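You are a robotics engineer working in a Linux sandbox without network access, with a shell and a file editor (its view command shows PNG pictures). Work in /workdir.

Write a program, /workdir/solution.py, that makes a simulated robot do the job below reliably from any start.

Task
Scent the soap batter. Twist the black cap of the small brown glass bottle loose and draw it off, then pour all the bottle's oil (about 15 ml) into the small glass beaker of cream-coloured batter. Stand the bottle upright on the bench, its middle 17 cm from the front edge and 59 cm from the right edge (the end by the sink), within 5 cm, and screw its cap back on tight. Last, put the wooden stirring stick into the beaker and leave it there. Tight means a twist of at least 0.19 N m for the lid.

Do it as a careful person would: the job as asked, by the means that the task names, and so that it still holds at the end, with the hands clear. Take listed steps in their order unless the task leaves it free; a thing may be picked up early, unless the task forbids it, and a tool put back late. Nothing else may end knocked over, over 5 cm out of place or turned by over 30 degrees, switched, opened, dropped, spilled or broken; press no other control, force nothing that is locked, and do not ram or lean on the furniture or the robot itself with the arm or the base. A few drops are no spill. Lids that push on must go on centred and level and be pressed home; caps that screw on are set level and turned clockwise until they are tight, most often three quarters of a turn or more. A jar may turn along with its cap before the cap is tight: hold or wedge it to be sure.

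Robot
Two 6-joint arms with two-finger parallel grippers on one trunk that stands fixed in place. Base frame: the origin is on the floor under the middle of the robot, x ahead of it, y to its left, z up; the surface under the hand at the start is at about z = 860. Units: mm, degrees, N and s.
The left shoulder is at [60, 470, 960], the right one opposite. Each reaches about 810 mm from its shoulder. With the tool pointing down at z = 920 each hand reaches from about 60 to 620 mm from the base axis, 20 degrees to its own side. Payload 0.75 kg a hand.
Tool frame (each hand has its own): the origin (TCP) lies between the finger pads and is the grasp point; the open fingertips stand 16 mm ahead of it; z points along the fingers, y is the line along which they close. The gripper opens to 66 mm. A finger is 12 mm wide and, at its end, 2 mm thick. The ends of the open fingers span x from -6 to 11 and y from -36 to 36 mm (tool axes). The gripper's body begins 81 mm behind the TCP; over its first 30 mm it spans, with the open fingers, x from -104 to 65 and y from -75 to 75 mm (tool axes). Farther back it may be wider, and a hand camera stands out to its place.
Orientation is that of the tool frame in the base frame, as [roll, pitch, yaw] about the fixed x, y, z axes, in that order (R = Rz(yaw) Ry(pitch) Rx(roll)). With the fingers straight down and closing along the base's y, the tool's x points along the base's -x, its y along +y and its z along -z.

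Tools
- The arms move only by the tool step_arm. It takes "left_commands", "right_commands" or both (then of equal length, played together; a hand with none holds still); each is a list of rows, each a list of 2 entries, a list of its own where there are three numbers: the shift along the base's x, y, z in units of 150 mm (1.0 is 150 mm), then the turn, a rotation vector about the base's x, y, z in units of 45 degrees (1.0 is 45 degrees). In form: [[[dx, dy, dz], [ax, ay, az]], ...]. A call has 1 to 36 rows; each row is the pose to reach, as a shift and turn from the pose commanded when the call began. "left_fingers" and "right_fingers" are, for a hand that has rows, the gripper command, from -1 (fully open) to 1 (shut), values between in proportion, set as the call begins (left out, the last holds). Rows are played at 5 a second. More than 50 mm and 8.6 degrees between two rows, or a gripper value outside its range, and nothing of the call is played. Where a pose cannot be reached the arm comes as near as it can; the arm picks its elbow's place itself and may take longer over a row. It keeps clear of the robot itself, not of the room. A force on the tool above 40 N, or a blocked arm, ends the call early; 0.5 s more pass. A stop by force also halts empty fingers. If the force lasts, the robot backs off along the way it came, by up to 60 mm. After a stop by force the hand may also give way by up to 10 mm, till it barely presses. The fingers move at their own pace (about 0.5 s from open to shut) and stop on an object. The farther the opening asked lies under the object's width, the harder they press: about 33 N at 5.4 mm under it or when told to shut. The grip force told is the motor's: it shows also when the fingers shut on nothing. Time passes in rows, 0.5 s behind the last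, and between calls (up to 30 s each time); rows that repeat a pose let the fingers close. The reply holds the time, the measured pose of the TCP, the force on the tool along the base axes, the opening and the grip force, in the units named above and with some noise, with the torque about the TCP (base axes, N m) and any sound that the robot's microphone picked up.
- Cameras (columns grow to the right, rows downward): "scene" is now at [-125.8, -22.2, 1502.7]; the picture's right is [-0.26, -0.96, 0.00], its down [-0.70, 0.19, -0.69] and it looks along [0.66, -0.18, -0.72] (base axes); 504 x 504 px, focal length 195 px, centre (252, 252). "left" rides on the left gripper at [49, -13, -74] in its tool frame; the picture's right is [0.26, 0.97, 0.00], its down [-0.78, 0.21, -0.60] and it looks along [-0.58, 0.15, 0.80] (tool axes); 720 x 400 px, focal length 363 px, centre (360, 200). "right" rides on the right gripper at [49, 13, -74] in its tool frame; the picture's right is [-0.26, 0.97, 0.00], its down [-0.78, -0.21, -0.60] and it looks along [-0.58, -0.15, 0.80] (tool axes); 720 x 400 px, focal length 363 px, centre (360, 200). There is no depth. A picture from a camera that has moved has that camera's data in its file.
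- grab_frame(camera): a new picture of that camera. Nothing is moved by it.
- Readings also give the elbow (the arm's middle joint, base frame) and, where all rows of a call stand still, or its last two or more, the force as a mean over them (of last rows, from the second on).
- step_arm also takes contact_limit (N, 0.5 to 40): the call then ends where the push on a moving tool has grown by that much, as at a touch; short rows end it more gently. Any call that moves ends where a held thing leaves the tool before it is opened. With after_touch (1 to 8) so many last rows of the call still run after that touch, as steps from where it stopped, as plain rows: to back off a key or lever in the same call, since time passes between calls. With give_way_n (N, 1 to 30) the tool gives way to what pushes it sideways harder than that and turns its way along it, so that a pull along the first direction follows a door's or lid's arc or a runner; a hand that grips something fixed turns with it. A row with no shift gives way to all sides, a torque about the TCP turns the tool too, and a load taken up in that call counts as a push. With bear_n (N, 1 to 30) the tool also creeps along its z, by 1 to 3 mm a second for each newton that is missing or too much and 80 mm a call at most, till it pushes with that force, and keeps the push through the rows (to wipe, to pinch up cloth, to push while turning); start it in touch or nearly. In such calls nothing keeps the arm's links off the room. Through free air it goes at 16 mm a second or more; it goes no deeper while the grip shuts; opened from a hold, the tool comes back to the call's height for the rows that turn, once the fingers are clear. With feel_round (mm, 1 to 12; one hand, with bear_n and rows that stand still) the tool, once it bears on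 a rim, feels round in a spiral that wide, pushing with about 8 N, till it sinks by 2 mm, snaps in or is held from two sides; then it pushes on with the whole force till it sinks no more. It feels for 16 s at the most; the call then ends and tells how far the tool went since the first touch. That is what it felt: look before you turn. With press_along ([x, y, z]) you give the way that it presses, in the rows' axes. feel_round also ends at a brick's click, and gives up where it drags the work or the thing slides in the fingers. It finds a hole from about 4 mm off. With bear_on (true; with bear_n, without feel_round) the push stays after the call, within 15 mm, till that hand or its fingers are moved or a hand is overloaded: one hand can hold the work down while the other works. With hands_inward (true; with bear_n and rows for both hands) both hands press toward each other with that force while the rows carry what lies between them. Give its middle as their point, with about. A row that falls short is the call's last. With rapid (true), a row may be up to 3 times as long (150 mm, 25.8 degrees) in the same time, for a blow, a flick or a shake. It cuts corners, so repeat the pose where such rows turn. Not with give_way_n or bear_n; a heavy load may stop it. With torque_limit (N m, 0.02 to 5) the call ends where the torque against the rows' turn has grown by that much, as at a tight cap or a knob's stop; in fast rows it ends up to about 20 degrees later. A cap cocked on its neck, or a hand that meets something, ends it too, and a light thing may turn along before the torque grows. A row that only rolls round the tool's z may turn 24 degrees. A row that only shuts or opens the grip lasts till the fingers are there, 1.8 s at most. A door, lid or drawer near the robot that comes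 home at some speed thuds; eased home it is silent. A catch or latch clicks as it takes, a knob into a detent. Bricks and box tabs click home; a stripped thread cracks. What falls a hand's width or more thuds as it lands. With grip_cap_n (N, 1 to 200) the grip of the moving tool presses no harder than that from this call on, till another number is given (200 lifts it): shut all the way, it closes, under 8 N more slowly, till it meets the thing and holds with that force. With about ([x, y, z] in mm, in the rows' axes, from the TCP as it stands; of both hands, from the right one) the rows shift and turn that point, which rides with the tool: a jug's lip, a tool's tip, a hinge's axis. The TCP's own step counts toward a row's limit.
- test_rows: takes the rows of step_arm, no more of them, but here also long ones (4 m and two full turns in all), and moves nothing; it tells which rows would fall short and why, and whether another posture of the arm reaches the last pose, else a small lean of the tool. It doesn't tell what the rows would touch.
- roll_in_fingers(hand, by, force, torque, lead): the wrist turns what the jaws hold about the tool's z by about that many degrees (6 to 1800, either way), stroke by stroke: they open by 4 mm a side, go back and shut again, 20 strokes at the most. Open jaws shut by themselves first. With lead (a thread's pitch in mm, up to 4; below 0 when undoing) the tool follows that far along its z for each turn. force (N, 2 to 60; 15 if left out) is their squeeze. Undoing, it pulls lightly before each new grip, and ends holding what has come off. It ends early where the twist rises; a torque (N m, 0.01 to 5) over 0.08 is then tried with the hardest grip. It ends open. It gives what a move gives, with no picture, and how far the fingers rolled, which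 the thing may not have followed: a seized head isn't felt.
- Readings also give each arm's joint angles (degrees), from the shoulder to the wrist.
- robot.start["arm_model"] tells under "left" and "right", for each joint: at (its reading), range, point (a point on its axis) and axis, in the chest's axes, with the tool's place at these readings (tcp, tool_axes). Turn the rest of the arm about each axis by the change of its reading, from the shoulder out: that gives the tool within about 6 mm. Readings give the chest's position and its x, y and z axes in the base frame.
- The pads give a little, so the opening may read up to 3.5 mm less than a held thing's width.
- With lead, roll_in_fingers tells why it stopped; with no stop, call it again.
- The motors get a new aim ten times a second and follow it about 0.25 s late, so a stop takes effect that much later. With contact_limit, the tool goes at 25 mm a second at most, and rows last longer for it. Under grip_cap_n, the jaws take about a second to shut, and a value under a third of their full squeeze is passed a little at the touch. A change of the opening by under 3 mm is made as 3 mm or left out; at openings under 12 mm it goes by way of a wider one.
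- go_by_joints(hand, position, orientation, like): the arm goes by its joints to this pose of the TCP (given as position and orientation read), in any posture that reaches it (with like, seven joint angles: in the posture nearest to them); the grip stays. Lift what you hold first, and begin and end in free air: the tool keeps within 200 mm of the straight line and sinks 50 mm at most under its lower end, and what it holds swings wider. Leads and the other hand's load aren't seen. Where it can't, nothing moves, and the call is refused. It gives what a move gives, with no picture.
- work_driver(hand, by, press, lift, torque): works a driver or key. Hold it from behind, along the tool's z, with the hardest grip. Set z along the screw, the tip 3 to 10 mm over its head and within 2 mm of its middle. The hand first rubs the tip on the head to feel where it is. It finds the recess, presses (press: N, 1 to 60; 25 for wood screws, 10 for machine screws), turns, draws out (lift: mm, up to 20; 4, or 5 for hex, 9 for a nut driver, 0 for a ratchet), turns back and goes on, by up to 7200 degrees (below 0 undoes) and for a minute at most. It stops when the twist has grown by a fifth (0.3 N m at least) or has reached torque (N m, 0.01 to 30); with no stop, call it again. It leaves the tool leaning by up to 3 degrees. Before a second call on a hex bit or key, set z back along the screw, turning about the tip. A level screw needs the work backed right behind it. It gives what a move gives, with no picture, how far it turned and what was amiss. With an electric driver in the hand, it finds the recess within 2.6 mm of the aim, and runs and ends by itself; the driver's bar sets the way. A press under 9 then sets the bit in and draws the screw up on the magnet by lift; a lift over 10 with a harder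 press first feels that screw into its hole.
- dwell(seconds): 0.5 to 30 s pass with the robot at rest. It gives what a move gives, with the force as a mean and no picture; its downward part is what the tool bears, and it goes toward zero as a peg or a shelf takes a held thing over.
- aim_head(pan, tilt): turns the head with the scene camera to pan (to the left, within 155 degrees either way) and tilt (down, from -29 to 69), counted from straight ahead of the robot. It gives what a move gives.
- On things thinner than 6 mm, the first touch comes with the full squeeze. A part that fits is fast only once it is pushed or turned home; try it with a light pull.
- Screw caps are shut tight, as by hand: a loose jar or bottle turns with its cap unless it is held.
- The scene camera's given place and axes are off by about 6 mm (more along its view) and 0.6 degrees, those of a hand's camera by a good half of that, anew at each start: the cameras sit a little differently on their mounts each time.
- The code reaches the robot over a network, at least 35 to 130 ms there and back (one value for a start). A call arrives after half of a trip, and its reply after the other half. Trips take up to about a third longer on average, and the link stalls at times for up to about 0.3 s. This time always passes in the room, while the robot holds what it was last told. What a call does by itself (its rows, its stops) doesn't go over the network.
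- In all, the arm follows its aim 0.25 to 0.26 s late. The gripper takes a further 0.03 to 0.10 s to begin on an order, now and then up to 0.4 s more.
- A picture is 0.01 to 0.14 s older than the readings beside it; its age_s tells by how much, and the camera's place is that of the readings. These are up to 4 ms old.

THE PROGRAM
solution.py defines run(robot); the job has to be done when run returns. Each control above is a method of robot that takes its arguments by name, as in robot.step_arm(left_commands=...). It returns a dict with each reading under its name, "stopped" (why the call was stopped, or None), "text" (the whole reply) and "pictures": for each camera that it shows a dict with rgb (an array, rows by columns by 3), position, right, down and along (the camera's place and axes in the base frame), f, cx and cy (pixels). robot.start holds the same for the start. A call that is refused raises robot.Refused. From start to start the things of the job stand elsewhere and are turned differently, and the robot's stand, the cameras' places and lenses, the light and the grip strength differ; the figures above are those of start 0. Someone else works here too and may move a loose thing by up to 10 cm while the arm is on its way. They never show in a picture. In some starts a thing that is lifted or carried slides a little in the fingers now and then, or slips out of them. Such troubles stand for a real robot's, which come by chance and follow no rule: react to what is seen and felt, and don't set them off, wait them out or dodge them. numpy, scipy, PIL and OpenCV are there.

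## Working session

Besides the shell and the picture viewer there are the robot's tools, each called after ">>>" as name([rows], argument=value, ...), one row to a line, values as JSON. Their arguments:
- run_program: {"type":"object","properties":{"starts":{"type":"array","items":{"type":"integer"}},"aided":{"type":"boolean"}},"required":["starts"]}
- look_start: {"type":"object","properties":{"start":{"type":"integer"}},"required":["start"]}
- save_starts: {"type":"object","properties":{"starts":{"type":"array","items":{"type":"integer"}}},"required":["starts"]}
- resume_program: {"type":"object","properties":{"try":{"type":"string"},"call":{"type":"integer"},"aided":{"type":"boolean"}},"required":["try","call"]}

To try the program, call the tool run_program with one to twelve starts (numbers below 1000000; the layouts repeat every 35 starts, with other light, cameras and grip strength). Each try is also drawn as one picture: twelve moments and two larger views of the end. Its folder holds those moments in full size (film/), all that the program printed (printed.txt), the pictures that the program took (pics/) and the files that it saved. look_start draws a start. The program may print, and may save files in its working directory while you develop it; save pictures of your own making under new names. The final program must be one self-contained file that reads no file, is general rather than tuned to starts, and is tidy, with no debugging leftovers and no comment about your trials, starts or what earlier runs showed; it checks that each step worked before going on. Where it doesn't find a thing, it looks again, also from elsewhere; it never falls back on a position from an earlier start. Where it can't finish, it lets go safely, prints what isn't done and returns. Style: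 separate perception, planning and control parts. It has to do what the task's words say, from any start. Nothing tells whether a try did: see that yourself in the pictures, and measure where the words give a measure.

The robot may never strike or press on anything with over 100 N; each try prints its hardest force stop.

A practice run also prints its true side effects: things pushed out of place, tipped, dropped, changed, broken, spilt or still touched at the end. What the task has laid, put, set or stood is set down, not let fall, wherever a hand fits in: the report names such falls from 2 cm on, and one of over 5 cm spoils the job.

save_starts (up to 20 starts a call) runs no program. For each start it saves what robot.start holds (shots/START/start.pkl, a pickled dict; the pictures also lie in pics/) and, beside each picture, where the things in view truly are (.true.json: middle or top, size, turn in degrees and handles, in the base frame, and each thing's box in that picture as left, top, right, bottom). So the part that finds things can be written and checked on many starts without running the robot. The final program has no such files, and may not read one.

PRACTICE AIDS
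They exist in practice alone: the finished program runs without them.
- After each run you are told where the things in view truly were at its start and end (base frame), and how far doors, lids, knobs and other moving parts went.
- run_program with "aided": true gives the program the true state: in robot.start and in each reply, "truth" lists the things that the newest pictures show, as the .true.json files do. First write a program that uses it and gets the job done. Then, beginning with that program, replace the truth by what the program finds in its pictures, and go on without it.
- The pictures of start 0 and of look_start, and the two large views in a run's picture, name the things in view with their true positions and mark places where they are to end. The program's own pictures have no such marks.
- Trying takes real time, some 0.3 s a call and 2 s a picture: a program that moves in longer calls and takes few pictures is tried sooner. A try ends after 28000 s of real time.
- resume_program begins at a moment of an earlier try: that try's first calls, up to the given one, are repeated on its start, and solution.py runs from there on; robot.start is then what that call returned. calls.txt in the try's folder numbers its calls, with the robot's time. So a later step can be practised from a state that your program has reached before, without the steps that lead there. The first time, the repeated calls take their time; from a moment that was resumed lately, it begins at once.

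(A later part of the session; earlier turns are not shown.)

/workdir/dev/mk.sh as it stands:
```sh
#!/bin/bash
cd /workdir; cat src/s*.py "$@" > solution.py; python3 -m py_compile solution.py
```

```bash
cd /workdir && cat src/s2_calib.py; cat dev/harness.py dev/inject.py dev/inject_plan.txt
```

```text
# ======================================================================== perception: cameras

class Camera(NamedTuple):
    pose: Pose
    focal: float
    centre: np.ndarray

    @staticmethod
    def of(picture):
        axes = np.column_stack([picture["right"], picture["down"], picture["along"]])
        pose = Pose(np.array(picture["position"], float), Rotation.from_matrix(axes).as_matrix())
        return Camera(pose, picture["f"], np.array([picture["cx"], picture["cy"]]) - 0.5)

    def at(self, pose):
        return self._replace(pose=pose)

    def project(self, points):
        local = self.pose.into(points)
        return local[..., :2] / np.maximum(local[..., 2:], 1) * self.focal + self.centre

    def rays(self, pixels):
        flat = (np.asarray(pixels, float) - self.centre) / self.focal
        return np.concatenate([flat, np.ones_like(flat[..., :1])], -1) @ self.pose.R.T

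    def on_level(self, pixels, z):
        rays = self.rays(pixels)
        return self.pose.p + rays * (z - self.pose.p[2]) / np.minimum(rays[..., 2:], -1e-3)


def sample(image, pixels, outside):
    """Interpolated values of an image at an array of pixels."""
    flat = pixels.reshape(-1, *pixels.shape[-2:]).astype(np.float32)
    return cv2.remap(image, flat, None, cv2.INTER_LINEAR, borderValue=outside).reshape(pixels.shape[:-1])


def blur(image, sigma):
    return cv2.GaussianBlur(image, (0, 0), sigma)


def shrink(mask, margin):
    return cv2.erode(mask.astype(np.uint8), np.ones((2 * margin + 1,) * 2), borderValue=0) > 0


BRIGHTNESS, WARMTH = np.array([1, 1, 1]) / 3, np.array([1.0, 0.0, -1.0])


class View:
    """A hand camera's picture with the joint readings beside it."""

    def __init__(self, side, picture, joints):
        self.side, self.joints = side, joints
        self.rgb = np.asarray(picture["rgb"], np.uint8)
        self.camera = Camera.of(picture)
        self.tool = None
        self.ties = 0
        smooth = cv2.medianBlur(cv2.medianBlur(self.shade(BRIGHTNESS), 5), 5)
        bright = smooth > np.percentile(smooth, 75) - 0.6
        warm = blur(self.shade(WARMTH), 2) > 0.12
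        even = cv2.morphologyEx(smooth, cv2.MORPH_GRADIENT, np.ones((3, 3))) < 0.07
        self.bare = shrink(bright & warm & even, 4)

    def shade(self, weights):
        """A weighted sum of the logarithms of red, green and blue: its differences do not depend on exposure."""
        return cv2.transform(cv2.LUT(self.rgb, np.log(np.arange(4, 260, dtype=np.float32))), np.array([weights]))


class BenchTexture:
    """The scratches and stains of the bench top, seen from above at 1 mm a cell."""

    ORIGIN, SHAPE, PATCH = np.array([150.0, -560.0]), (620, 1060), 12

    def __init__(self, view):
        self.camera = camera = view.camera
        lens = np.array([[camera.focal, 0, camera.centre[0]], [0, camera.focal, camera.centre[1]], [0, 0, 1]])
        plane = np.column_stack([[0, 1, 0], [1, 0, 0], at_height(self.ORIGIN, BENCH_Z) - camera.pose.p])
        homography = lens @ camera.pose.R.T @ plane

        def from_above(image):
            return cv2.warpPerspective(image, homography, self.SHAPE[::-1], flags=cv2.INTER_LINEAR | cv2.WARP_INVERSE_MAP)

        rows, columns = np.ogrid[:self.SHAPE[0], :self.SHAPE[1]]
        ahead = homography[2, 0] * columns + homography[2, 1] * rows + homography[2, 2] > 40
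        self.mask = ahead & (from_above(view.bare.astype(np.float32)) > 0.99)
        weight = self.mask.astype(np.float32)
        flat = from_above(blur(view.shade([0, 0.5, 0.5]), 0.7)) * weight
        fine, coarse = (blur(flat, s) / (blur(weight, s) + 1e-6) for s in (0.8, 4))
        self.detail = np.clip(128.5 + 2100 * (fine - coarse) * weight, 0, 255).astype(np.uint8)

    def pixels(self, cells):
        return self.camera.project(np.c_[cells + self.ORIGIN, np.full(len(cells), BENCH_Z)])

    def match(self, other, reach):
        """Pixels of the two pictures that show the same marks, no more than reach mm apart."""
        half = self.PATCH
        common = shrink(self.mask, half - 2) & shrink(other.mask, half - 3)
        marks = cv2.goodFeaturesToTrack(self.detail, 150, 0.01, 9, mask=common.astype(np.uint8), blockSize=13)
        if marks is None:
            return None
        ours = np.pad(self.detail, half, constant_values=128).astype(np.float32) - 128
        theirs = np.pad(other.detail, half + reach, constant_values=128).astype(np.float32) - 128
        here, there = [], []
        for j, i in marks[:, 0].astype(int):
            size = 2 * half + 1
            score = cv2.matchTemplate(theirs[i:i + size + 2 * reach, j:j + size + 2 * reach],
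                                      ours[i:i + size, j:j + size], cv2.TM_CCOEFF_NORMED)
            a, b = np.unravel_index(score.argmax(), score.shape)
            if score[a, b] > 0.55 and 0 < a < 2 * reach and 0 < b < 2 * reach:
                peak = [a + parabola_peak(score[a - 1:a + 2, b]), b + parabola_peak(score[a, b - 1:b + 2])]
                here.append([i, j])
                there.append(np.array([i, j]) + peak - reach)
        if len(here) < 8:
            return None
        here, there = np.float32(here), np.float32(there)
        fit, agree = cv2.estimateAffine2D(here, there, ransacReprojThreshold=min(1 + reach / 12, 3), maxIters=4000)
        if fit is None or agree.sum() < 8 or np.abs(fit[:, :2] - np.eye(2)).max() > 0.25:
            return None
        agree = agree[:, 0] > 0
        return self.pixels(here[agree]), other.pixels(there[agree])


def parabola_peak(values):
    return 0.5 * (values[0] - values[2]) / min(values[0] - 2 * values[1] + values[2], -1e-9)


def slopes(function, x, step=1e-3):
    """The value of a vector function and its Jacobian."""
    value = function(x)
    return value, np.column_stack([(function(x + step * e) - value) / step for e in np.eye(len(x))])


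def nudged(pose, change):
    return Pose(pose.p + change[:3], rotation(change[3:]) @ pose.R)


# Outlines of the open fingertips in the tool's x and z: the finger beside the camera, then the other.
FINGER_OUTLINES = ([(17.0, -5.4), (9.6, 15.3), (-1.3, 15.6), (-4.0, -1.5)],
                   [(15.0, -3.7), (8.6, 16.5), (-1.5, 16.5), (-5.1, -1.3)])
BETWEEN_TIPS = np.array([4.0, 0.0, 12.0])


def see_fingertips(views, mount):
    """Where the point between the open fingertips lies in the frame of the hand's camera."""
    shades = [view.shade(BRIGHTNESS) for view in views]
    brightest = np.max([shade - np.percentile(shade, 75) for shade in shades], axis=0)
    dark = (blur(np.exp(brightest), 0.6) < 0.55).astype(np.uint8)
    distance = cv2.distanceTransform(1 - dark, cv2.DIST_L2, 5) - cv2.distanceTransform(dark, cv2.DIST_L2, 5)
    points = []
    for outline, y in zip(FINGER_OUTLINES, np.sign(mount.p[1]) * np.array([33, -33])):
        corners = np.insert(np.array(outline), 1, y, axis=1)
        points += [np.linspace(a, b, 12)[1:-1] for a, b in zip(corners, corners[1:])]
    points, distance = np.concatenate(points), blur(distance, 1)

    def misses(shift):
        pixels = views[0].camera.at(mount.shifted(shift)).project(points)
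        return map_coordinates(distance, pixels.T[::-1], order=1, mode="nearest")

    fits = [least_squares(misses, start, loss="soft_l1") for start in np.r_[[np.zeros(3)], 5 * np.eye(3), -5 * np.eye(3)]]
    best = min(fits, key=lambda fit: fit.cost)
    if np.median(np.abs(best.fun)) > 1.5 or norm(best.x) > 20:
        return None
    return mount.shifted(best.x).into(BETWEEN_TIPS)


class ArmModel:
    """Links an arm's readings to where its tool and camera truly are.

    errors: six joint offsets, a shift of the shoulder, a shift and a turn of the camera on its mount.
    local: further joint offsets (play and flex), as the arm's newest picture shows them.
    """

    SPREAD = np.array([0.8, 0.8, 0.8, 3, 2.5, 3, 5, 5, 5, 4, 4, 4, 0.4, 0.4, 0.4])
    LOCAL_SPREAD = np.array([0.06, 0.1, 0.12, 0.15, 0.15, 0.25])

    def __init__(self, side, nominal_mount):
        self.kinematics, self.nominal_mount = Kinematics(side), nominal_mount
        self.errors, self.local = np.zeros(15), np.zeros(6)
        self.fingertips = None

    def mount(self, errors):
        return nudged(self.nominal_mount, errors[9:])

    def tool_with(self, joints, errors, local):
        return self.kinematics.forward(joints + errors[:6] + local).shifted(errors[6:9])

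    def tool(self, joints):
        return self.tool_with(joints, self.errors, self.local)

    def joints(self, pose):
        """The readings at which the tool is at a pose; None beyond reach."""
        q = self.kinematics.inverse(pose.shifted(-self.errors[6:9]))
        return None if q is None else q - self.errors[:6] - self.local


class Survey:
    """Finds the errors of both arms from bench marks that their pictures have in common."""

    def __init__(self, models):
        self.models = models
        self.views, self.textures, self.locals, self.ties = [], [], [], []

    def add(self, view):
        """Takes a picture in, and gives it the true poses of its camera and tool."""
        self.views.append(view)
        self.locals.append(np.zeros(6))
        self._place_views()
        self.textures.append(BenchTexture(view))
        self._tie(len(self.views) - 1, (35, 4))
        self.models[view.side].local = self.locals[-1]
        return view

    def refine(self):
        """Matches all pictures anew, now that their poses are nearly known."""
        for index in range(1, len(self.views)):
            self._tie(index, (4,) if self.views[index].ties else (35, 4))

    def _tie(self, index, reaches):
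        view = self.views[index]
        for reach in reaches:
            texture = self._texture(index)
            self.ties = [tie for tie in self.ties if tie[1] != index]
            for other in self._partners(index):
                pairs = self._texture(other).match(texture, reach)
                if pairs is not None:
                    self.ties.append((other, index, *pairs))
            view.ties = sum(len(tie[2]) for tie in self.ties if tie[1] == index)
            self._adjust()

    def _texture(self, index):
        """A picture's bench texture, drawn anew if its camera has been placed elsewhere since."""
        shift, turn = self.textures[index].camera.pose.step_to(self.views[index].camera.pose)
        if norm(shift) + 5 * norm(turn) > 0.7:
            self.textures[index] = BenchTexture(self.views[index])
        return self.textures[index]

    def _partners(self, index):
        """The earlier pictures that share most of the bench with this one, some from either hand."""
        shared = [(texture.mask & self.textures[index].mask).sum() for texture in self.textures[:index]]
        ranked = [k for k in np.argsort(shared)[::-1] if shared[k] > 2500]
        return [k for side in self.models for k in [k for k in ranked if self.views[k].side == side][:2]]

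    def _place_views(self):
        for view, local in zip(self.views, self.locals):
            model = self.models[view.side]
            view.tool = model.tool_with(view.joints, model.errors, local)
            view.camera = view.camera.at(view.tool.then(model.mount(model.errors)))

    def _adjust(self):
        """Robust least squares over the errors of both arms and of each picture."""
        spread = np.r_[np.tile(ArmModel.SPREAD, 2), np.tile(ArmModel.LOCAL_SPREAD, len(self.views))]
        x = np.concatenate([model.errors for model in self.models.values()] + self.locals)
        for _ in range(5):
            misses, jacobian = self._linearise(x)
            step, weight = np.zeros(len(x)), np.ones(len(misses))
            for _ in range(4):
                weighted = jacobian.T * weight
                step = -np.linalg.solve(weighted @ jacobian + np.diag(spread ** -2.0), weighted @ misses + x / spread ** 2)
                weight = 1 / (1 + (misses + jacobian @ step) ** 2 / 2)
            x = x + step
            for k, model in enumerate(self.models.values()):
                model.errors = x[15 * k:15 * k + 15]
            self.locals = list(x[30:].reshape(-1, 6))
            self._place_views()
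            if np.abs(step).max() < 0.7:
                break

    def _linearise(self, x):
        """The misses of all that was seen, in units of their noise, and their Jacobian."""
        arm_columns = {side: 15 * k + np.arange(15) for k, side in enumerate(self.models)}
        moves = np.zeros((len(self.views), 6, len(x)))
        for k, view in enumerate(self.views):
            columns = np.r_[arm_columns[view.side], 30 + 6 * k + np.arange(6)]
            moves[k][:, columns] = self._camera_slopes(view, x[columns])
        parts = [(np.zeros(0), np.zeros((0, len(x))))]
        for a, b, pixels_a, pixels_b in self.ties:
            one, two = self.views[a].camera, self.views[b].camera

            def transfer(change):
                marks = one.at(nudged(one.pose, change[:6])).on_level(pixels_a, BENCH_Z)
                return (two.at(nudged(two.pose, change[6:])).project(marks) - pixels_b).ravel() / 0.5

            misses, jacobian = slopes(transfer, np.zeros(12))
            parts.append((misses, jacobian @ np.r_[moves[a], moves[b]]))
        for side, model in self.models.items():
            if model.fingertips is not None:
                misses, jacobian = slopes(lambda e: (model.mount(e).into(BETWEEN_TIPS) - model.fingertips) / 0.3, model.errors)
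                parts.append((misses, jacobian @ np.eye(len(x))[arm_columns[side]]))
        return [np.concatenate(part) for part in zip(*parts)]

    def _camera_slopes(self, view, x):
        model = self.models[view.side]

        def offset(y):
            pose = model.tool_with(view.joints, y[:15], y[15:]).then(model.mount(y[:15]))
            turn = pose.R @ view.camera.pose.R.T
            return np.r_[pose.p, np.degrees([turn[2, 1], turn[0, 2], turn[1, 0]])]

        return slopes(offset, x)[1]



# ---- development harness
import pickle,time,sys,traceback
np.set_printoptions(precision=1,suppress=True,linewidth=220)
class D: n=0; calls=0; G=None; truth={}; step=''; job=None; log=None
def LOG(*a): print(*a,file=D.log,flush=True)
def short(x):
    if isinstance(x,Pose): return f'Pose({x.p},{x.R[:,2]*57.3})'
    if isinstance(x,(float,np.floating)): return f'{x:.2f}'
    if isinstance(x,(tuple,list)): return '('+', '.join(map(short,x))+')'
    return str(x)
def tr(name):
    t=D.truth.get(name)
    return None if t is None else (D.G.out(t['centre']) if D.G else np.array(t['centre']))
def tline(*names): return ' '.join(f"{n[:3]}{tr(n)}y{D.truth[n].get('yaw')}t{D.truth[n].get('tilt')}" for n in names if n in D.truth)
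_call=Link.call
def call(self,name,**a):
    r=_call(self,name,**a); D.calls+=1; fresh=[]
    for t in r.get('truth',[]):
        o=D.truth.get(t['name'])
        if o and 'centre' in t and t['name'] not in('oil dropper bottle','lid','stirring stick','soap mould') and norm(np.subtract(t['centre'],o['centre']))>3: print('MOVED',D.step,D.calls,t['name'],o['centre'],t['centre'])
        D.truth[t['name']]=t
    extra=[l for l in r['text'].split('\n') if l and not l.startswith(('left_','right_','time_s','chest','head','left joints','right joints')) and not (l.startswith('stops so far') and len(l)<45)]
    if name=='step_arm':
        h='left' if 'left_commands' in a else 'right'; arm=getattr(D.job,h)
        LOG(D.calls,r['time_s'],sys._getframe(2).f_code.co_name,h[0],arm.pose.p,round(heading_of(arm.pose.R[:,0])),'F',r[h+'_contact_force'],'Tz',r[h+'_ft_torque'][2],'w',r[h+'_grip_width'],*extra)
    if name=='test_rows': LOG('test',r['text'][:200])
    elif name!='grab_frame' and (extra or r['stopped']): print('TEXT',D.step,D.calls,name,str(extra)[:300])
    if name=='go_by_joints': LOG(D.calls,'fix',a['hand'],getattr(D.job,a['hand']).pose.p,r['time_s'])
    return r
Link.call=call
def keep(v,arm):
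    D.n+=1; v.name=f'v{D.n:03d}_{v.side[0]}_{D.step}'; v.opening=arm.opening; v.truth=dict(D.truth); v.call=D.calls; D.views.append(v)
    if v.tool is None: v.tool=arm.pose; v.camera=v.camera.at(v.tool.then(arm.model.mount(arm.model.errors)))
_pic=Arm.picture
def picture(self): v=_pic(self); keep(v,self); return v
Arm.picture=picture
_add=Survey.add
def add(self,v):
    if not hasattr(v,'name'): keep(v,getattr(D.job,v.side))
    _add(self,v); LOG('   ',v.name,'ties',v.ties,tline('oil dropper bottle','lid') if 'stick' not in D.step else tline('stirring stick'))
    if D.G is not None: dump(v)
    return v
Survey.add=add
def dump(v):
    pickle.dump(dict(side=v.side,rgb=v.rgb.astype(np.uint8),cam=(*v.camera.pose,v.camera.focal,v.camera.centre),tool=tuple(v.tool),joints=v.joints,opening=v.opening,truth=v.truth,G=D.G and tuple(D.G),ties=v.ties,call=v.call),open(v.name+'.pkl','wb')); v.dumped=True
_refine=Survey.refine
def refine(self):
    _refine(self)
    if D.truth:
        sys.path.insert(0,'/workdir/dev'); import bmap
        M,K,KP=pickle.load(open('/workdir/dev/map.pkl','rb')); off=bmap.offset(D.truth.values()); A=[];B=[]
        for v in self.views[2::3]:
            x,idx,u=bmap.locate(dict(rgb=v.rgb,f=v.camera.focal,cx=360,cy=200),v.camera.pose.p-off,v.camera.pose.R,M,K,KP,passes=(25,4))
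            if len(idx)>15: A.append(KP[idx]+off[:2]); B.append(v.camera.on_level(u,860)[:,:2])
        A,B=np.concatenate(A),np.concatenate(B); a,b=A-A.mean(0),B-B.mean(0)
        th=np.degrees(np.arctan2((a[:,0]*b[:,1]-a[:,1]*b[:,0]).sum(),(a*b).sum())); R=rotation([0,0,th])
        D.G=Pose(np.r_[B.mean(0),0]-R@np.r_[A.mean(0),0],R)
        LOG('gauge',th.round(2),D.G.out([350,100,0])-[350,100,0],'scale',np.sqrt((b**2).sum()/(a**2).sum()).round(4))
    else: D.G=upright([0,0,0])
    LOG('ties',[v.ties for v in self.views])
    for h,m in self.models.items(): LOG(h,m.errors,m.fingertips)
    for v in self.views: dump(v)
Survey.refine=refine
def lname(l):
    for n in('CAP','SHUT_BOTTLE','LOOSELY_CAPPED_BOTTLE','OPEN_BOTTLE','BEAKER'):
        if globals()[n] is l: return n[:5]
    return f'stick{l.marks[0,1]}' if l.height>150 else 'learnt'
TRUE={'CAP':('lid',9),'SHUT_':('lid',74),'LOOSE':('lid',78),'OPEN_':('oil dropper bottle',40),'learn':('oil dropper bottle',40),'BEAKE':('batter beaker',47.5),'stick':('stirring stick',95)}
_locate=locate
def locate(views,looks,guess,freedoms,stiffness=0.0):
    p,m=_locate(views,looks,guess,freedoms,stiffness); n=lname(looks); name,h=TRUE[n[:5]]; t=tr(name) if D.aided else None
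    LOG('      loc',n,len(views),'r%.0f'%norm(np.array(freedoms)[0,:3]),'f%d'%len(freedoms),'m%.2f'%m,p.p,p.R[:2,2]*57.3,'' if t is None else f'err{p.out(h*UP)-t}')
    return p,m
def traced(name):
    f=globals()[name]
    def g(*a,**k):
        r=f(*a,**k); LOG('     ',name,short(r))
        if name=='find_in_hand' and r is not a[2]: print('SLID',D.step,D.calls,lname(a[1]),r.p-a[2].p,round(angle_between(r.R[:,2],a[2].R[:,2]),1))
        return r
    globals()[name]=g
for n in('find_place','find_in_hand','oil_has_come','stick_has_come','plan_cap_spot','plan_stand','stands_in'): traced(n)
def wrap_step(n):
    f=getattr(Job,n)
    def g(self,*a,**k):
        old=D.step; c0=D.calls; D.step=n; LOG('==',n,D.calls)
        try: r=f(self,*a,**k)
        except Trouble as e: LOG('!!',n,e); print('in',n,D.calls,end=': '); raise
        finally: D.step=old
        if n=='set_cap_on': print('set on in',D.calls-c0,'calls, off',(self.bottle.foot-D.mouth)[:2])
        if n=='screw_cap_tight': print('tight',self.screwed,self.left.reading('ft_torque')[2],a[1]-a[0])
        return r
    setattr(Job,n,g)
for n in 'look_round hold_bottle open_bottle put_cap_aside pour stand_bottle shut_bottle set_cap_on screw_cap_tight take_stick put_stick check_bottle regroup bring_bottle let_go'.split(): wrap_step(n)
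_spiral=spiral
def spiral(m,r): D.mouth=m; return _spiral(m,r)
_init=Job.__init__
def init(self,robot): D.job=self; _init(self,robot)
Job.__init__=init
_run=run
def run(robot):
    D.log=open('log.txt','w'); D.views=[]; D.truth={t['name']:t for t in robot.start.get('truth',[])}; D.aided=bool(D.truth); t0=time.process_time()
    try: _run(robot)
    except Exception: print('CRASH',D.calls,traceback.format_exc()[-500:]); LOG(traceback.format_exc())
    print('cpu',round(time.process_time()-t0),'calls',D.calls)
    for v in D.views:
        if not hasattr(v,'dumped'): dump(v)

# ---- injected faults (development only)
import os
START=int(os.getcwd().split('start')[-1]); FIRED=set()
PLAN=eval(open('/workdir/dev/inject_plan.txt').read()).get(START,{})
def once(k):
    if k in PLAN and k not in FIRED: FIRED.add(k); print('INJECT',k,D.calls); LOG('INJECT',k); return True
def after(name,fn):
    f=getattr(Job,name)
    def g(self,*a,**k): r=f(self,*a,**k); fn(self,*a); return r
    setattr(Job,name,g)
def drop(arm):
    w=arm.opening; arm.grip(w+14); arm.link.call('dwell',seconds=1); arm.grip(0); raise Stopped('held thing left the tool')
def a1(j):
    if once('carry_bottle'):
        old=j.bottle.pose; j.right.park(); j.take_by_cap(j.bottle); j.leave_by_cap(old.p+PLAN['carry_bottle'],20); j.bottle.pose=old
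    if once('beaker'): j.beaker.pose=j.beaker.pose.shifted(PLAN['beaker'])
after('look_round',a1)
def a2(j):
    if once('cap'): j.cap.pose=j.cap.pose.shifted(PLAN['cap'])
after('stand_bottle',a2)
def a3(j):
    if once('beaker2'): j.beaker.pose=j.beaker.pose.shifted(PLAN['beaker2'])
after('shut_bottle',a3)
_line=Arm.line
def line(self,pose,*a,**k):
    j=D.job; load=j.loads.get(self) if hasattr(j,'loads') else None
    key=load and f'drop_{load.thing.name}_{D.step}'
    if key in PLAN and key not in FIRED:
        h0=self.pose.out(load.pose.p)[2]-BENCH_Z; h1=pose.out(load.pose.p)[2]-BENCH_Z; h=PLAN[key]
        if h=='move' and norm((pose.p-self.pose.p)[:2])>60: once(key); _line(self,self.pose.towards(pose,.8)); drop(self)
        elif h!='move' and min(h0,h1)<h<max(h0,h1): once(key); _line(self,self.pose.towards(pose,(h-h0)/(h1-h0))); drop(self)
    return _line(self,pose,*a,**k)
Arm.line=line
{0:{'carry_bottle':[20,98,0],'beaker':[-60,70,0],'cap':[-70,60,0],'beaker2':[80,-40,0],'drop_stick_take_stick':50},
 2:{'drop_bottle_pour':20,'drop_cap_shut_bottle':25,'drop_bottle_stand_bottle':20},
 4:{'drop_cap_open_bottle':85,'drop_stick_put_stick':'move'},
 5:{'carry_bottle':[-70,-60,0],'drop_cap_shut_bottle':90,'drop_stick_take_stick':105}}
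```

```bash
cd /workdir && dev/mk.sh && wc -l solution.py && grep -n "open(\|pickle\|truth" solution.py; mkdir -p old && cp solution.py old/solution_v1_clean.py
```

```text
1665 solution.py
```

>>> run_program(starts=[54,55,56,57,58,59])

```text
start 54: the program ran to its end; ended at 547 s after 246 calls; force stops 0; side effects: none; picture: runs/029_start54/film.png
truly, at the start (base frame, mm): oil dropper bottle middle [330.0, 190.0, 900.0], turned -60.0 degrees; batter beaker middle [426.0, -25.0, 907.0], turned -103.0 degrees; soap bench top [675.0, 600.0, 860.0], turned -90.0 degrees; stirring stick middle [720.0, -230.0, 959.0], turned -90.0 degrees; lid middle [330.0, 190.0, 934.0], turned -60.0 degrees; kitchen scale tare button middle [524.0, 145.0, 879.0], slid to -0.0 (shut 0.0, open 2.0); batch card middle [530.0, -370.0, 860.0], turned -87.0 degrees; rubber stamp middle [520.0, -230.0, 899.0], turned -90.0 degrees; fresh calendula soap bar middle [520.0, 425.0, 872.0], turned -96.0 degrees; kitchen scale middle [610.0, 200.0, 869.0], turned -90.0 degrees; press lever middle [648.0, 480.0, 1174.0], turned to -0.0 degrees (shut 0.0, open 90.0)
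truly, at the end (base frame, mm): oil dropper bottle middle [371.0, 123.0, 900.0], turned -74.0 degrees; batter beaker middle [426.0, -25.0, 907.0], turned -103.0 degrees; stirring stick middle [431.0, -48.0, 953.0], turned -91.0 degrees; rubber stamp middle [520.0, -230.0, 899.0], turned -90.0 degrees; lid middle [371.0, 123.0, 935.0], turned 25.0 degrees; batch card middle [530.0, -370.0, 860.0], turned -87.0 degrees; soap mould middle [525.0, -100.0, 878.0], turned -90.0 degrees; fresh calendula soap bar middle [520.0, 425.0, 872.0], turned -96.0 degrees; soap mould middle [630.0, -140.0, 878.0], turned -90.0 degrees; press lever middle [648.0, 480.0, 1174.0], turned to -0.0 degrees (shut 0.0, open 90.0); kitchen scale tare button middle [524.0, 145.0, 879.0], slid to -0.0 (shut 0.0, open 2.0); fresh lavender soap bar middle [525.0, 550.0, 872.0], turned -86.0 degrees; press ram middle [660.0, 520.0, 1034.0], slid to -0.0 (shut 0.0, open 38.0); tool pot middle [720.0, -230.0, 905.0], turned -90.0 degrees; fresh juniper soap bar middle [625.0, 360.0, 872.0], turned -5.0 degrees; ink pad middle [720.0, -380.0, 868.0], turned -90.0 degrees
truly, parts that move: kitchen scale tare button slides from 0 (shut) to 2 (open) mm: -0 at the start, -0 to -0 on the way, -0 at the end; press lever turns from 0 (shut) to 90 (open) degrees: -0 at the start, -0 to -0 on the way, -0 at the end; pink pigment pump slides from 0 (shut) to 13 (open) mm: -0 at the start, -0 to -0 on the way, -0 at the end; press ram slides from 0 (shut) to 38 (open) mm: -0 at the start, -0 to -0 on the way, -0 at the end; stirrer plate heat dial turns from 270 (shut) to 0 (open) degrees: 270 at the start, 270 to 270 on the way, 270 at the end; left hot plate heat dial turns from 210 (shut) to 0 (open) degrees: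 210 at the start, 210 to 210 on the way, 210 at the end; right hot plate heat dial turns from 210 (shut) to 0 (open) degrees: 210 at the start, 210 to 210 on the way, 210 at the end
The job is done.

start 55: the program ran to its end; ended at 542 s after 238 calls; force stops 0; side effects: none; picture: runs/029_start55/film.png
truly, at the start (base frame, mm): oil dropper bottle middle [330.0, 90.0, 900.0], turned -60.0 degrees; batter beaker middle [412.0, -75.0, 907.0], turned -143.0 degrees; soap bench top [675.0, 500.0, 860.0], turned -90.0 degrees; stirring stick middle [720.0, -330.0, 959.0], turned -90.0 degrees; lid middle [330.0, 90.0, 934.0], turned -60.0 degrees; soap mould middle [525.0, -200.0, 878.0], turned -90.0 degrees; kitchen scale tare button middle [524.0, 45.0, 879.0], slid to -0.0 (shut 0.0, open 2.0); rubber stamp middle [520.0, -330.0, 899.0], turned -90.0 degrees; kitchen scale middle [610.0, 100.0, 869.0], turned -90.0 degrees; soap mould middle [630.0, -240.0, 878.0], turned -90.0 degrees; fresh calendula soap bar middle [520.0, 325.0, 872.0], turned -96.0 degrees
truly, at the end (base frame, mm): oil dropper bottle middle [353.0, 43.0, 900.0], turned -60.0 degrees; batter beaker middle [412.0, -75.0, 907.0], turned -143.0 degrees; soap bench top [675.0, 500.0, 860.0], turned -90.0 degrees; stirring stick middle [413.0, -97.0, 953.0], turned -87.0 degrees; rubber stamp middle [520.0, -330.0, 899.0], turned -90.0 degrees; soap mould middle [525.0, -200.0, 878.0], turned -90.0 degrees; lid middle [353.0, 43.0, 935.0], turned 0.0 degrees; fresh calendula soap bar middle [520.0, 325.0, 872.0], turned -96.0 degrees; soap mould middle [630.0, -240.0, 878.0], turned -90.0 degrees; batch card middle [530.0, -470.0, 860.0], turned -87.0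 degrees; fresh lavender soap bar middle [525.0, 450.0, 872.0], turned -86.0 degrees; press lever middle [648.0, 380.0, 1174.0], turned to -0.0 degrees (shut 0.0, open 90.0); press ram middle [660.0, 420.0, 1034.0], slid to -0.0 (shut 0.0, open 38.0); kitchen scale tare button middle [524.0, 45.0, 879.0], slid to -0.0 (shut 0.0, open 2.0); tool pot middle [720.0, -330.0, 905.0], turned -90.0 degrees; fresh juniper soap bar middle [625.0, 260.0, 872.0], turned -5.0 degrees
truly, parts that move: kitchen scale tare button slides from 0 (shut) to 2 (open) mm: -0 at the start, -0 to -0 on the way, -0 at the end; press lever turns from 0 (shut) to 90 (open) degrees: -0 at the start, -0 to -0 on the way, -0 at the end; press ram slides from 0 (shut) to 38 (open) mm: -0 at the start, -0 to -0 on the way, -0 at the end; pink pigment pump slides from 0 (shut) to 13 (open) mm: -0 at the start, -0 to -0 on the way, -0 at the end; left hot plate heat dial turns from 210 (shut) to 0 (open) degrees: 210 at the start, 210 to 210 on the way, 210 at the end; right hot plate heat dial turns from 210 (shut) to 0 (open) degrees: 210 at the start, 210 to 210 on the way, 210 at the end
The job is done.

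start 56: the program ran to its end; ended at 528 s after 230 calls; force stops 0; side effects: none; picture: runs/029_start56/film.png
truly, at the start (base frame, mm): oil dropper bottle middle [330.0, 140.0, 900.0], turned -60.0 degrees; batter beaker middle [530.0, -13.0, 907.0], turned -119.0 degrees; soap bench top [675.0, 550.0, 860.0], turned -90.0 degrees; stirring stick middle [720.0, -280.0, 959.0], turned -90.0 degrees; lid middle [330.0, 140.0, 934.0], turned -60.0 degrees; kitchen scale tare button middle [524.0, 95.0, 879.0], slid to -0.0 (shut 0.0, open 2.0); soap mould middle [525.0, -150.0, 878.0], turned -90.0 degrees; fresh calendula soap bar middle [520.0, 375.0, 872.0], turned -96.0 degrees; rubber stamp middle [520.0, -280.0, 899.0], turned -90.0 degrees; kitchen scale middle [610.0, 150.0, 869.0], turned -90.0 degrees; press lever middle [648.0, 430.0, 1174.0], turned to -0.0 degrees (shut 0.0, open 90.0)
truly, at the end (base frame, mm): oil dropper bottle middle [369.0, 74.0, 900.0], turned -60.0 degrees; batter beaker middle [530.0, -13.0, 907.0], turned -119.0 degrees; soap bench top [675.0, 550.0, 860.0], turned -90.0 degrees; stirring stick middle [530.0, -35.0, 952.0], turned -74.0 degrees; rubber stamp middle [520.0, -280.0, 899.0], turned -90.0 degrees; soap mould middle [525.0, -150.0, 878.0], turned -90.0 degrees; batch card middle [530.0, -420.0, 860.0], turned -87.0 degrees; fresh calendula soap bar middle [520.0, 375.0, 872.0], turned -96.0 degrees; lid middle [369.0, 74.0, 935.0], turned 4.0 degrees; soap mould middle [630.0, -190.0, 878.0], turned -90.0 degrees; press lever middle [648.0, 430.0, 1174.0], turned to -0.0 degrees (shut 0.0, open 90.0); fresh lavender soap bar middle [525.0, 500.0, 872.0], turned -86.0 degrees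; press ram middle [660.0, 470.0, 1034.0], slid to -0.0 (shut 0.0, open 38.0); tool pot middle [720.0, -280.0, 905.0], turned -90.0 degrees; fresh juniper soap bar middle [625.0, 310.0, 872.0], turned -5.0 degrees; kitchen scale tare button middle [524.0, 95.0, 879.0], slid to -0.0 (shut 0.0, open 2.0)
truly, parts that move: kitchen scale tare button slides from 0 (shut) to 2 (open) mm: -0 at the start, -0 to -0 on the way, -0 at the end; press lever turns from 0 (shut) to 90 (open) degrees: -0 at the start, -0 to -0 on the way, -0 at the end; pink pigment pump slides from 0 (shut) to 13 (open) mm: -0 at the start, -0 to -0 on the way, -0 at the end; press ram slides from 0 (shut) to 38 (open) mm: -0 at the start, -0 to -0 on the way, -0 at the end; stirrer plate stir dial turns from 0 (shut) to 180 (open) degrees: 0 at the start, 0 to 0 on the way, 0 at the end; stirrer plate heat dial turns from 270 (shut) to 0 (open) degrees: 270 at the start, 270 to 270 on the way, 270 at the end; left hot plate heat dial turns from 210 (shut) to 0 (open) degrees: 210 at the start, 210 to 210 on the way, 210 at the end; right hot plate heat dial turns from 210 (shut) to 0 (open) degrees: 210 at the start, 210 to 210 on the way, 210 at the end
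The job is done.

start 57: the program ran to its end; ended at 535 s after 235 calls; force stops 0; side effects: none; picture: runs/029_start57/film.png
truly, at the start (base frame, mm): oil dropper bottle middle [330.0, 140.0, 900.0], turned -60.0 degrees; batter beaker middle [509.0, -20.0, 907.0], turned 73.0 degrees; soap bench top [675.0, 550.0, 860.0], turned -90.0 degrees; stirring stick middle [720.0, -280.0, 959.0], turned -90.0 degrees; lid middle [330.0, 140.0, 934.0], turned -60.0 degrees; kitchen scale tare button middle [524.0, 95.0, 879.0], slid to -0.0 (shut 0.0, open 2.0); soap mould middle [525.0, -150.0, 878.0], turned -90.0 degrees; fresh calendula soap bar middle [520.0, 375.0, 872.0], turned -96.0 degrees; rubber stamp middle [520.0, -280.0, 899.0], turned -90.0 degrees; kitchen scale middle [610.0, 150.0, 869.0], turned -90.0 degrees; press lever middle [648.0, 430.0, 1174.0], turned to -0.0 degrees (shut 0.0, open 90.0); fresh juniper soap bar middle [625.0, 310.0, 872.0], turned -5.0 degrees
truly, at the end (base frame, mm): oil dropper bottle middle [369.0, 72.0, 900.0], turned -53.0 degrees; batter beaker middle [509.0, -20.0, 907.0], turned 73.0 degrees; soap bench top [675.0, 550.0, 860.0], turned -90.0 degrees; stirring stick middle [513.0, -39.0, 952.0], turned -77.0 degrees; rubber stamp middle [520.0, -280.0, 899.0], turned -90.0 degrees; soap mould middle [525.0, -150.0, 878.0], turned -90.0 degrees; batch card middle [530.0, -420.0, 860.0], turned -87.0 degrees; fresh calendula soap bar middle [520.0, 375.0, 872.0], turned -96.0 degrees; lid middle [369.0, 72.0, 935.0], turned 19.0 degrees; soap mould middle [630.0, -190.0, 878.0], turned -90.0 degrees; press lever middle [648.0, 430.0, 1174.0], turned to -0.0 degrees (shut 0.0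, open 90.0); fresh lavender soap bar middle [525.0, 500.0, 872.0], turned -86.0 degrees; press ram middle [660.0, 470.0, 1034.0], slid to -0.0 (shut 0.0, open 38.0); tool pot middle [720.0, -280.0, 905.0], turned -90.0 degrees; fresh juniper soap bar middle [625.0, 310.0, 872.0], turned -5.0 degrees; kitchen scale tare button middle [524.0, 95.0, 879.0], slid to -0.0 (shut 0.0, open 2.0)
truly, parts that move: kitchen scale tare button slides from 0 (shut) to 2 (open) mm: -0 at the start, -0 to -0 on the way, -0 at the end; press lever turns from 0 (shut) to 90 (open) degrees: -0 at the start, -0 to -0 on the way, -0 at the end; pink pigment pump slides from 0 (shut) to 13 (open) mm: -0 at the start, -0 to -0 on the way, -0 at the end; press ram slides from 0 (shut) to 38 (open) mm: -0 at the start, -0 to -0 on the way, -0 at the end; stirrer plate heat dial turns from 270 (shut) to 0 (open) degrees: 270 at the start, 270 to 270 on the way, 270 at the end; stirrer plate stir dial turns from 0 (shut) to 180 (open) degrees: 0 at the start, 0 to 0 on the way, 0 at the end; left hot plate heat dial turns from 210 (shut) to 0 (open) degrees: 210 at the start, 210 to 210 on the way, 210 at the end; right hot plate heat dial turns from 210 (shut) to 0 (open) degrees: 210 at the start, 210 to 210 on the way, 210 at the end
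The job is done.

start 58: the program ran to its end; ended at 529 s after 226 calls; force stops 0; side effects: none; picture: runs/029_start58/film.png
truly, at the start (base frame, mm): oil dropper bottle middle [330.0, 140.0, 900.0], turned -60.0 degrees; batter beaker middle [500.0, -13.0, 907.0], turned 93.0 degrees; soap bench top [675.0, 550.0, 860.0], turned -90.0 degrees; stirring stick middle [720.0, -280.0, 959.0], turned -90.0 degrees; lid middle [330.0, 140.0, 934.0], turned -60.0 degrees; kitchen scale tare button middle [524.0, 95.0, 879.0], slid to -0.0 (shut 0.0, open 2.0); soap mould middle [525.0, -150.0, 878.0], turned -90.0 degrees; rubber stamp middle [520.0, -280.0, 899.0], turned -90.0 degrees; kitchen scale middle [610.0, 150.0, 869.0], turned -90.0 degrees
truly, at the end (base frame, mm): oil dropper bottle middle [373.0, 76.0, 900.0], turned -60.0 degrees; batter beaker middle [500.0, -13.0, 907.0], turned 93.0 degrees; soap bench top [675.0, 550.0, 860.0], turned -90.0 degrees; stirring stick middle [501.0, -35.0, 951.0], turned -62.0 degrees; rubber stamp middle [520.0, -280.0, 899.0], turned -90.0 degrees; soap mould middle [525.0, -150.0, 878.0], turned -90.0 degrees; batch card middle [530.0, -420.0, 860.0], turned -87.0 degrees; lid middle [373.0, 76.0, 935.0], turned 33.0 degrees; fresh calendula soap bar middle [520.0, 375.0, 872.0], turned -96.0 degrees; soap mould middle [630.0, -190.0, 878.0], turned -90.0 degrees; press lever middle [648.0, 430.0, 1174.0], turned to -0.0 degrees (shut 0.0, open 90.0); fresh lavender soap bar middle [525.0, 500.0, 872.0], turned -86.0 degrees; press ram middle [660.0, 470.0, 1034.0], slid to -0.0 (shut 0.0, open 38.0); tool pot middle [720.0, -280.0, 905.0], turned -90.0 degrees; fresh juniper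 soap bar middle [625.0, 310.0, 872.0], turned -5.0 degrees; kitchen scale tare button middle [524.0, 95.0, 879.0], slid to -0.0 (shut 0.0, open 2.0)
truly, parts that move: kitchen scale tare button slides from 0 (shut) to 2 (open) mm: -0 at the start, -0 to -0 on the way, -0 at the end; pink pigment pump slides from 0 (shut) to 13 (open) mm: -0 at the start, -0 to -0 on the way, -0 at the end; press lever turns from 0 (shut) to 90 (open) degrees: -0 at the start, -0 to -0 on the way, -0 at the end; press ram slides from 0 (shut) to 38 (open) mm: -0 at the start, -0 to -0 on the way, -0 at the end; left hot plate heat dial turns from 210 (shut) to 0 (open) degrees: 210 at the start, 210 to 210 on the way, 210 at the end; right hot plate heat dial turns from 210 (shut) to 0 (open) degrees: 210 at the start, 210 to 210 on the way, 210 at the end
The job is done.

start 59: the program ran to its end; ended at 534 s after 236 calls; force stops 0; side effects: none; picture: runs/029_start59/film.png
truly, at the start (base frame, mm): oil dropper bottle middle [330.0, 140.0, 900.0], turned -60.0 degrees; batter beaker middle [431.0, -35.0, 907.0], turned -131.0 degrees; soap bench top [675.0, 550.0, 860.0], turned -90.0 degrees; stirring stick middle [720.0, -280.0, 959.0], turned -90.0 degrees; lid middle [330.0, 140.0, 934.0], turned -60.0 degrees; kitchen scale tare button middle [524.0, 95.0, 879.0], slid to -0.0 (shut 0.0, open 2.0); soap mould middle [525.0, -150.0, 878.0], turned -90.0 degrees; rubber stamp middle [520.0, -280.0, 899.0], turned -90.0 degrees
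truly, at the end (base frame, mm): oil dropper bottle middle [368.0, 85.0, 900.0], turned -58.0 degrees; batter beaker middle [431.0, -35.0, 907.0], turned -131.0 degrees; soap bench top [675.0, 550.0, 860.0], turned -90.0 degrees; stirring stick middle [434.0, -57.0, 953.0], turned -88.0 degrees; rubber stamp middle [520.0, -280.0, 899.0], turned -90.0 degrees; soap mould middle [525.0, -150.0, 878.0], turned -90.0 degrees; batch card middle [530.0, -420.0, 860.0], turned -87.0 degrees; lid middle [368.0, 85.0, 935.0], turned -4.0 degrees; fresh calendula soap bar middle [520.0, 375.0, 872.0], turned -96.0 degrees; soap mould middle [630.0, -190.0, 878.0], turned -90.0 degrees; press lever middle [648.0, 430.0, 1174.0], turned to -0.0 degrees (shut 0.0, open 90.0); fresh lavender soap bar middle [525.0, 500.0, 872.0], turned -86.0 degrees; press ram middle [660.0, 470.0, 1034.0], slid to -0.0 (shut 0.0, open 38.0); tool pot middle [720.0, -280.0, 905.0], turned -90.0 degrees; fresh juniper soap bar middle [625.0, 310.0, 872.0], turned -5.0 degrees; kitchen scale tare button middle [524.0, 95.0, 879.0], slid to -0.0 (shut 0.0, open 2.0)
truly, parts that move: kitchen scale tare button slides from 0 (shut) to 2 (open) mm: -0 at the start, -0 to -0 on the way, -0 at the end; pink pigment pump slides from 0 (shut) to 13 (open) mm: -0 at the start, -0 to -0 on the way, -0 at the end; press ram slides from 0 (shut) to 38 (open) mm: -0 at the start, -0 to -0 on the way, -0 at the end; stirrer plate stir dial turns from 0 (shut) to 180 (open) degrees: 0 at the start, 0 to 0 on the way, 0 at the end; left hot plate heat dial turns from 210 (shut) to 0 (open) degrees: 210 at the start, 210 to 210 on the way, 210 at the end; right hot plate heat dial turns from 210 (shut) to 0 (open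) degrees: 210 at the start, 210 to 210 on the way, 210 at the end; press lever turns from 0 (shut) to 90 (open) degrees: -0 at the start, -0 to -0 on the way, -0 at the end
The job is done.
```

View /workdir/runs/029_start55/film.png

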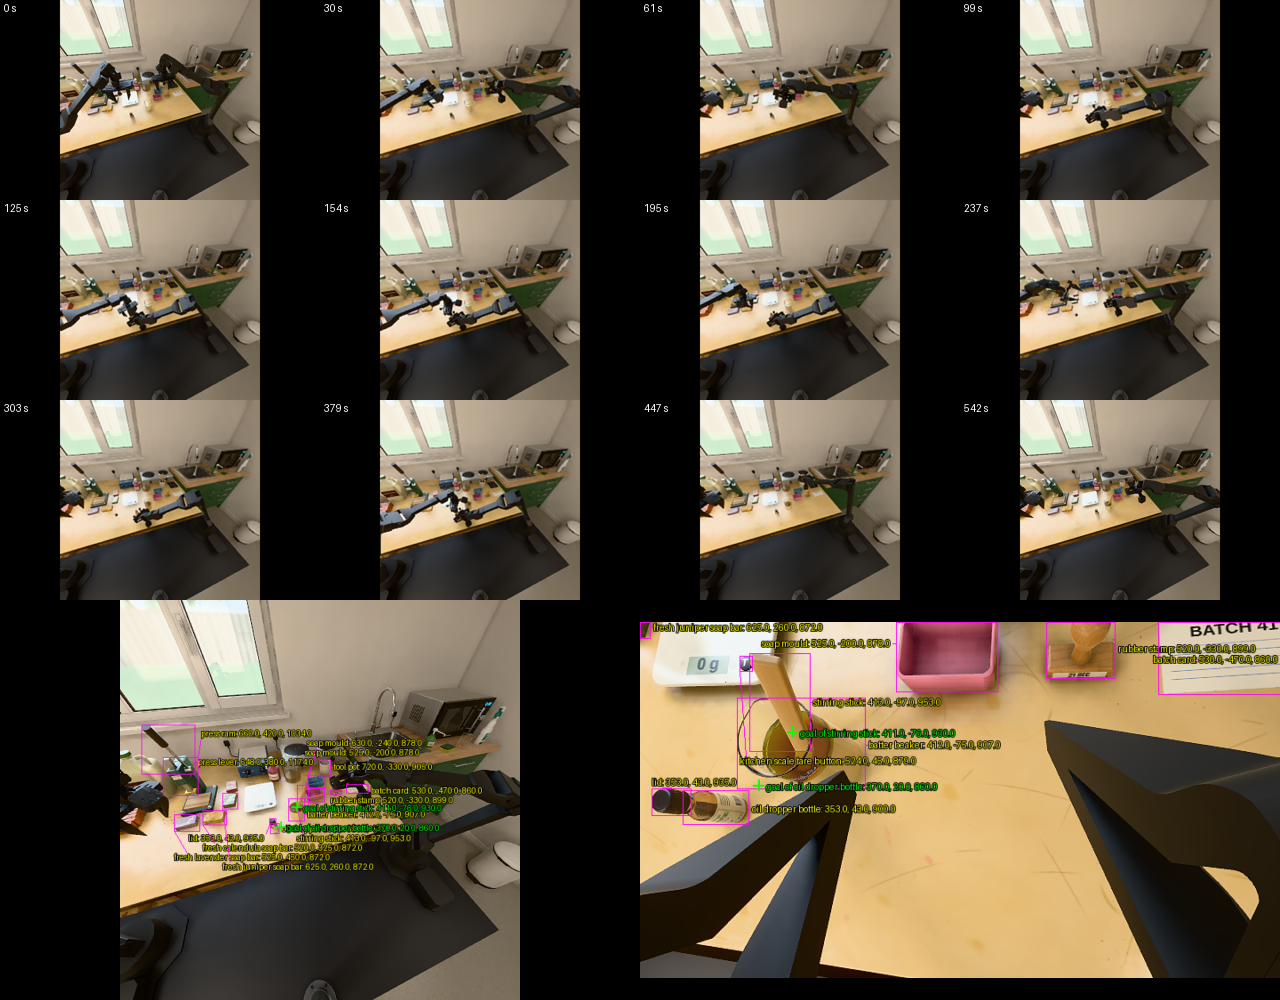

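```bash
cd /workdir && ls runs/029_start55 runs/029_start55/film runs/028_start5 | head -120; cat runs/028_start5/printed.txt; cat runs/028_start4/printed.txt
```

```text
runs/028_start5:
calls.txt
film
film.png
log.txt
pics
printed.txt
solution.py
v001_l_look_round.pkl
v002_r_look_round.pkl
v003_l_look_round.pkl
v004_l_look_round.pkl
v005_l_look_round.pkl
v006_l_look_round.pkl
v007_l_look_round.pkl
v008_r_look_round.pkl
v009_r_look_round.pkl
v010_r_look_round.pkl
v011_r_look_round.pkl
v012_r_look_round.pkl
v013_r_look_round.pkl
v014_r_look_round.pkl
v015_r_look_round.pkl
v016_r_look_round.pkl
v017_l_.pkl
v018_l_.pkl
v019_l_.pkl
v020_l_.pkl
v021_l_.pkl
v022_r_hold_bottle.pkl
v023_r_hold_bottle.pkl
v024_r_hold_bottle.pkl
v025_r_hold_bottle.pkl
v026_r_hold_bottle.pkl
v027_r_hold_bottle.pkl
v028_l_open_bottle.pkl
v029_l_open_bottle.pkl
v030_l_open_bottle.pkl
v031_l_put_cap_aside.pkl
v032_l_put_cap_aside.pkl
v033_r_pour.pkl
v034_r_pour.pkl
v035_l_pour.pkl
v036_r_pour.pkl
v037_l_pour.pkl
v038_r_stand_bottle.pkl
v039_r_stand_bottle.pkl
v040_r_stand_bottle.pkl
v041_r_stand_bottle.pkl
v042_l_shut_bottle.pkl
v043_l_shut_bottle.pkl
v044_l_shut_bottle.pkl
v045_r_hold_bottle.pkl
v046_r_hold_bottle.pkl
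v047_r_hold_bottle.pkl
v048_r_hold_bottle.pkl
v049_r_hold_bottle.pkl
v050_l_shut_bottle.pkl
v051_l_shut_bottle.pkl
v052_l_shut_bottle.pkl
v053_l_shut_bottle.pkl
v054_l_shut_bottle.pkl
v055_l_set_cap_on.pkl
v056_l_set_cap_on.pkl
v057_l_set_cap_on.pkl
v058_l_shut_bottle.pkl
v059_r_shut_bottle.pkl
v060_r_put_stick.pkl
v061_r_put_stick.pkl
v062_r_take_stick.pkl
v063_r_put_stick.pkl
v064_r_put_stick.pkl
v065_r_take_stick.pkl
v066_r_put_stick.pkl
v067_r_put_stick.pkl
v068_r_put_stick.pkl
v069_r_put_stick.pkl
v070_r_put_stick.pkl
v071_r_put_stick.pkl
v072_r_take_stick.pkl
v073_r_put_stick.pkl
v074_l_put_stick.pkl
v075_r_put_stick.pkl
v076_l_put_stick.pkl
v077_l_check_bottle.pkl
v078_l_check_bottle.pkl

runs/029_start55:
calls.txt
film
film.png
pics
printed.txt
solution.py

runs/029_start55/film:
00_0s.png
01_30s.png
02_61s.png
03_99s.png
04_125s.png
05_154s.png
06_195s.png
07_237s.png
08_303s.png
09_379s.png
10_447s.png
11_542s.png
INJECT carry_bottle 35
in hold_bottle 63: in open_bottle 63: Trouble: the bottle is not where it was.
INJECT drop_cap_shut_bottle 170
TEXT shut_bottle 172 step_arm ['heard: thud']
in shut_bottle 174: Trouble: held thing left the tool.
set on in 15 calls, off [0.3 1.3]
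tight 265.0 0.35 60.0
INJECT drop_stick_take_stick 288
TEXT take_stick 290 step_arm ['heard: thud']
in take_stick 292: in put_stick 292: Trouble: held thing left the tool.
in take_stick 303: in put_stick 303: Trouble: there is no way to get at the stick.
in take_stick 316: in put_stick 316: Trouble: there is no way to get at the stick.
MOVED take_stick 329 tool pot [720.0, -280.0, 905.0] [717.0, -278.0, 906.0]
SLID put_stick 331 stick4.2 [ -7.4  -0.1 -10.3] 3.9
MOVED put_stick 339 batter beaker [504.0, -39.0, 907.0] [530.0, -33.0, 916.0]
MOVED put_stick 341 batter beaker [530.0, -33.0, 916.0] [506.0, -37.0, 907.0]
The job is done.
cpu 139 calls 354
INJECT drop_cap_open_bottle 82
in open_bottle 86: Trouble: held thing left the tool.
SLID put_cap_aside 92 CAP [-3.7 -0.6  9.3] 1.9
SLID set_cap_on 166 CAP [0.6 0.  0.5] 3.7
set on in 16 calls, off [0.3 0.2]
tight 265.0 0.41 60.0
INJECT drop_stick_put_stick 236
TEXT put_stick 238 step_arm ['heard: thud']
in put_stick 240: Trouble: held thing left the tool.
in take_stick 259: in put_stick 259: Trouble: the stick is not where it was.
in take_stick 274: in put_stick 274: Trouble: the right fingers missed the stick.
in take_stick 285: in put_stick 285: Trouble: the stick is not where it was.
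in take_stick 294: in put_stick 294: Trouble: there is no way to get at the stick.
Not done: put the stick into the beaker; leave the bottle at its place.
cpu 95 calls 298
```

```bash
cd /workdir && for d in runs/02[3-8]_start*; do [ -f $d/log.txt ] && echo $d $(grep -E "look_round|hold_bottle" $d/log.txt | grep ties | head -22 | sed -E 's/.*oil(\[[^]]*\]).*/\1/' | tr -d '[]' | awk '{printf "%d,%d\n",$1/8,$2/8}' | uniq | tr '\n' ' '); done; grep -h "SLID" runs/02[3-7]_start*/printed.txt | head -30
```

```text
runs/026_start15 47,17 46,17
runs/026_start17 47,23
runs/026_start25 41,17
runs/026_start30 41,11
runs/027_start36 41,17 40,17
runs/027_start42 41,17 40,16
runs/027_start45 41,17 40,17
runs/027_start46 41,17 40,17
runs/027_start47 41,23 41,24
runs/027_start48 41,17
runs/027_start51 41,17 41,18
runs/027_start53 41,17 42,16
runs/028_start0 41,17 43,29 43,8
runs/028_start2 41,17 41,18 45,9
runs/028_start4 41,17
runs/028_start5 41,17 32,9
SLID stand_bottle 111 learnt [1.  0.1 0.8] 1.7
SLID put_stick 218 stick8.2 [2.6 0.9 5.6] 2.7
SLID put_stick 224 stick8.2 [-3.3  0.6 -0.3] 0.3
SLID put_stick 216 stick8.2 [-1.4 -0.1 -1.8] 2.4
SLID put_stick 222 stick8.2 [-4.2  0.  -5.2] 2.0
SLID stand_bottle 115 learnt [-2.1 -0.1  2.2] 3.0
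SLID stand_bottle 115 learnt [-3.9  0.5  2.9] 0.3
SLID put_stick 227 stick8.2 [-7.3  0.2 -3.9] 3.1
SLID put_stick 210 stick8.2 [ 5.  -1.3  0.6] 2.2
SLID put_stick 216 stick8.2 [-0.  -0.4  7.2] 2.4
SLID put_stick 207 stick8.2 [ 1.7 -0.3  9.5] 2.2
SLID put_stick 213 stick8.2 [-5.7  0.1 -2.3] 1.7
```

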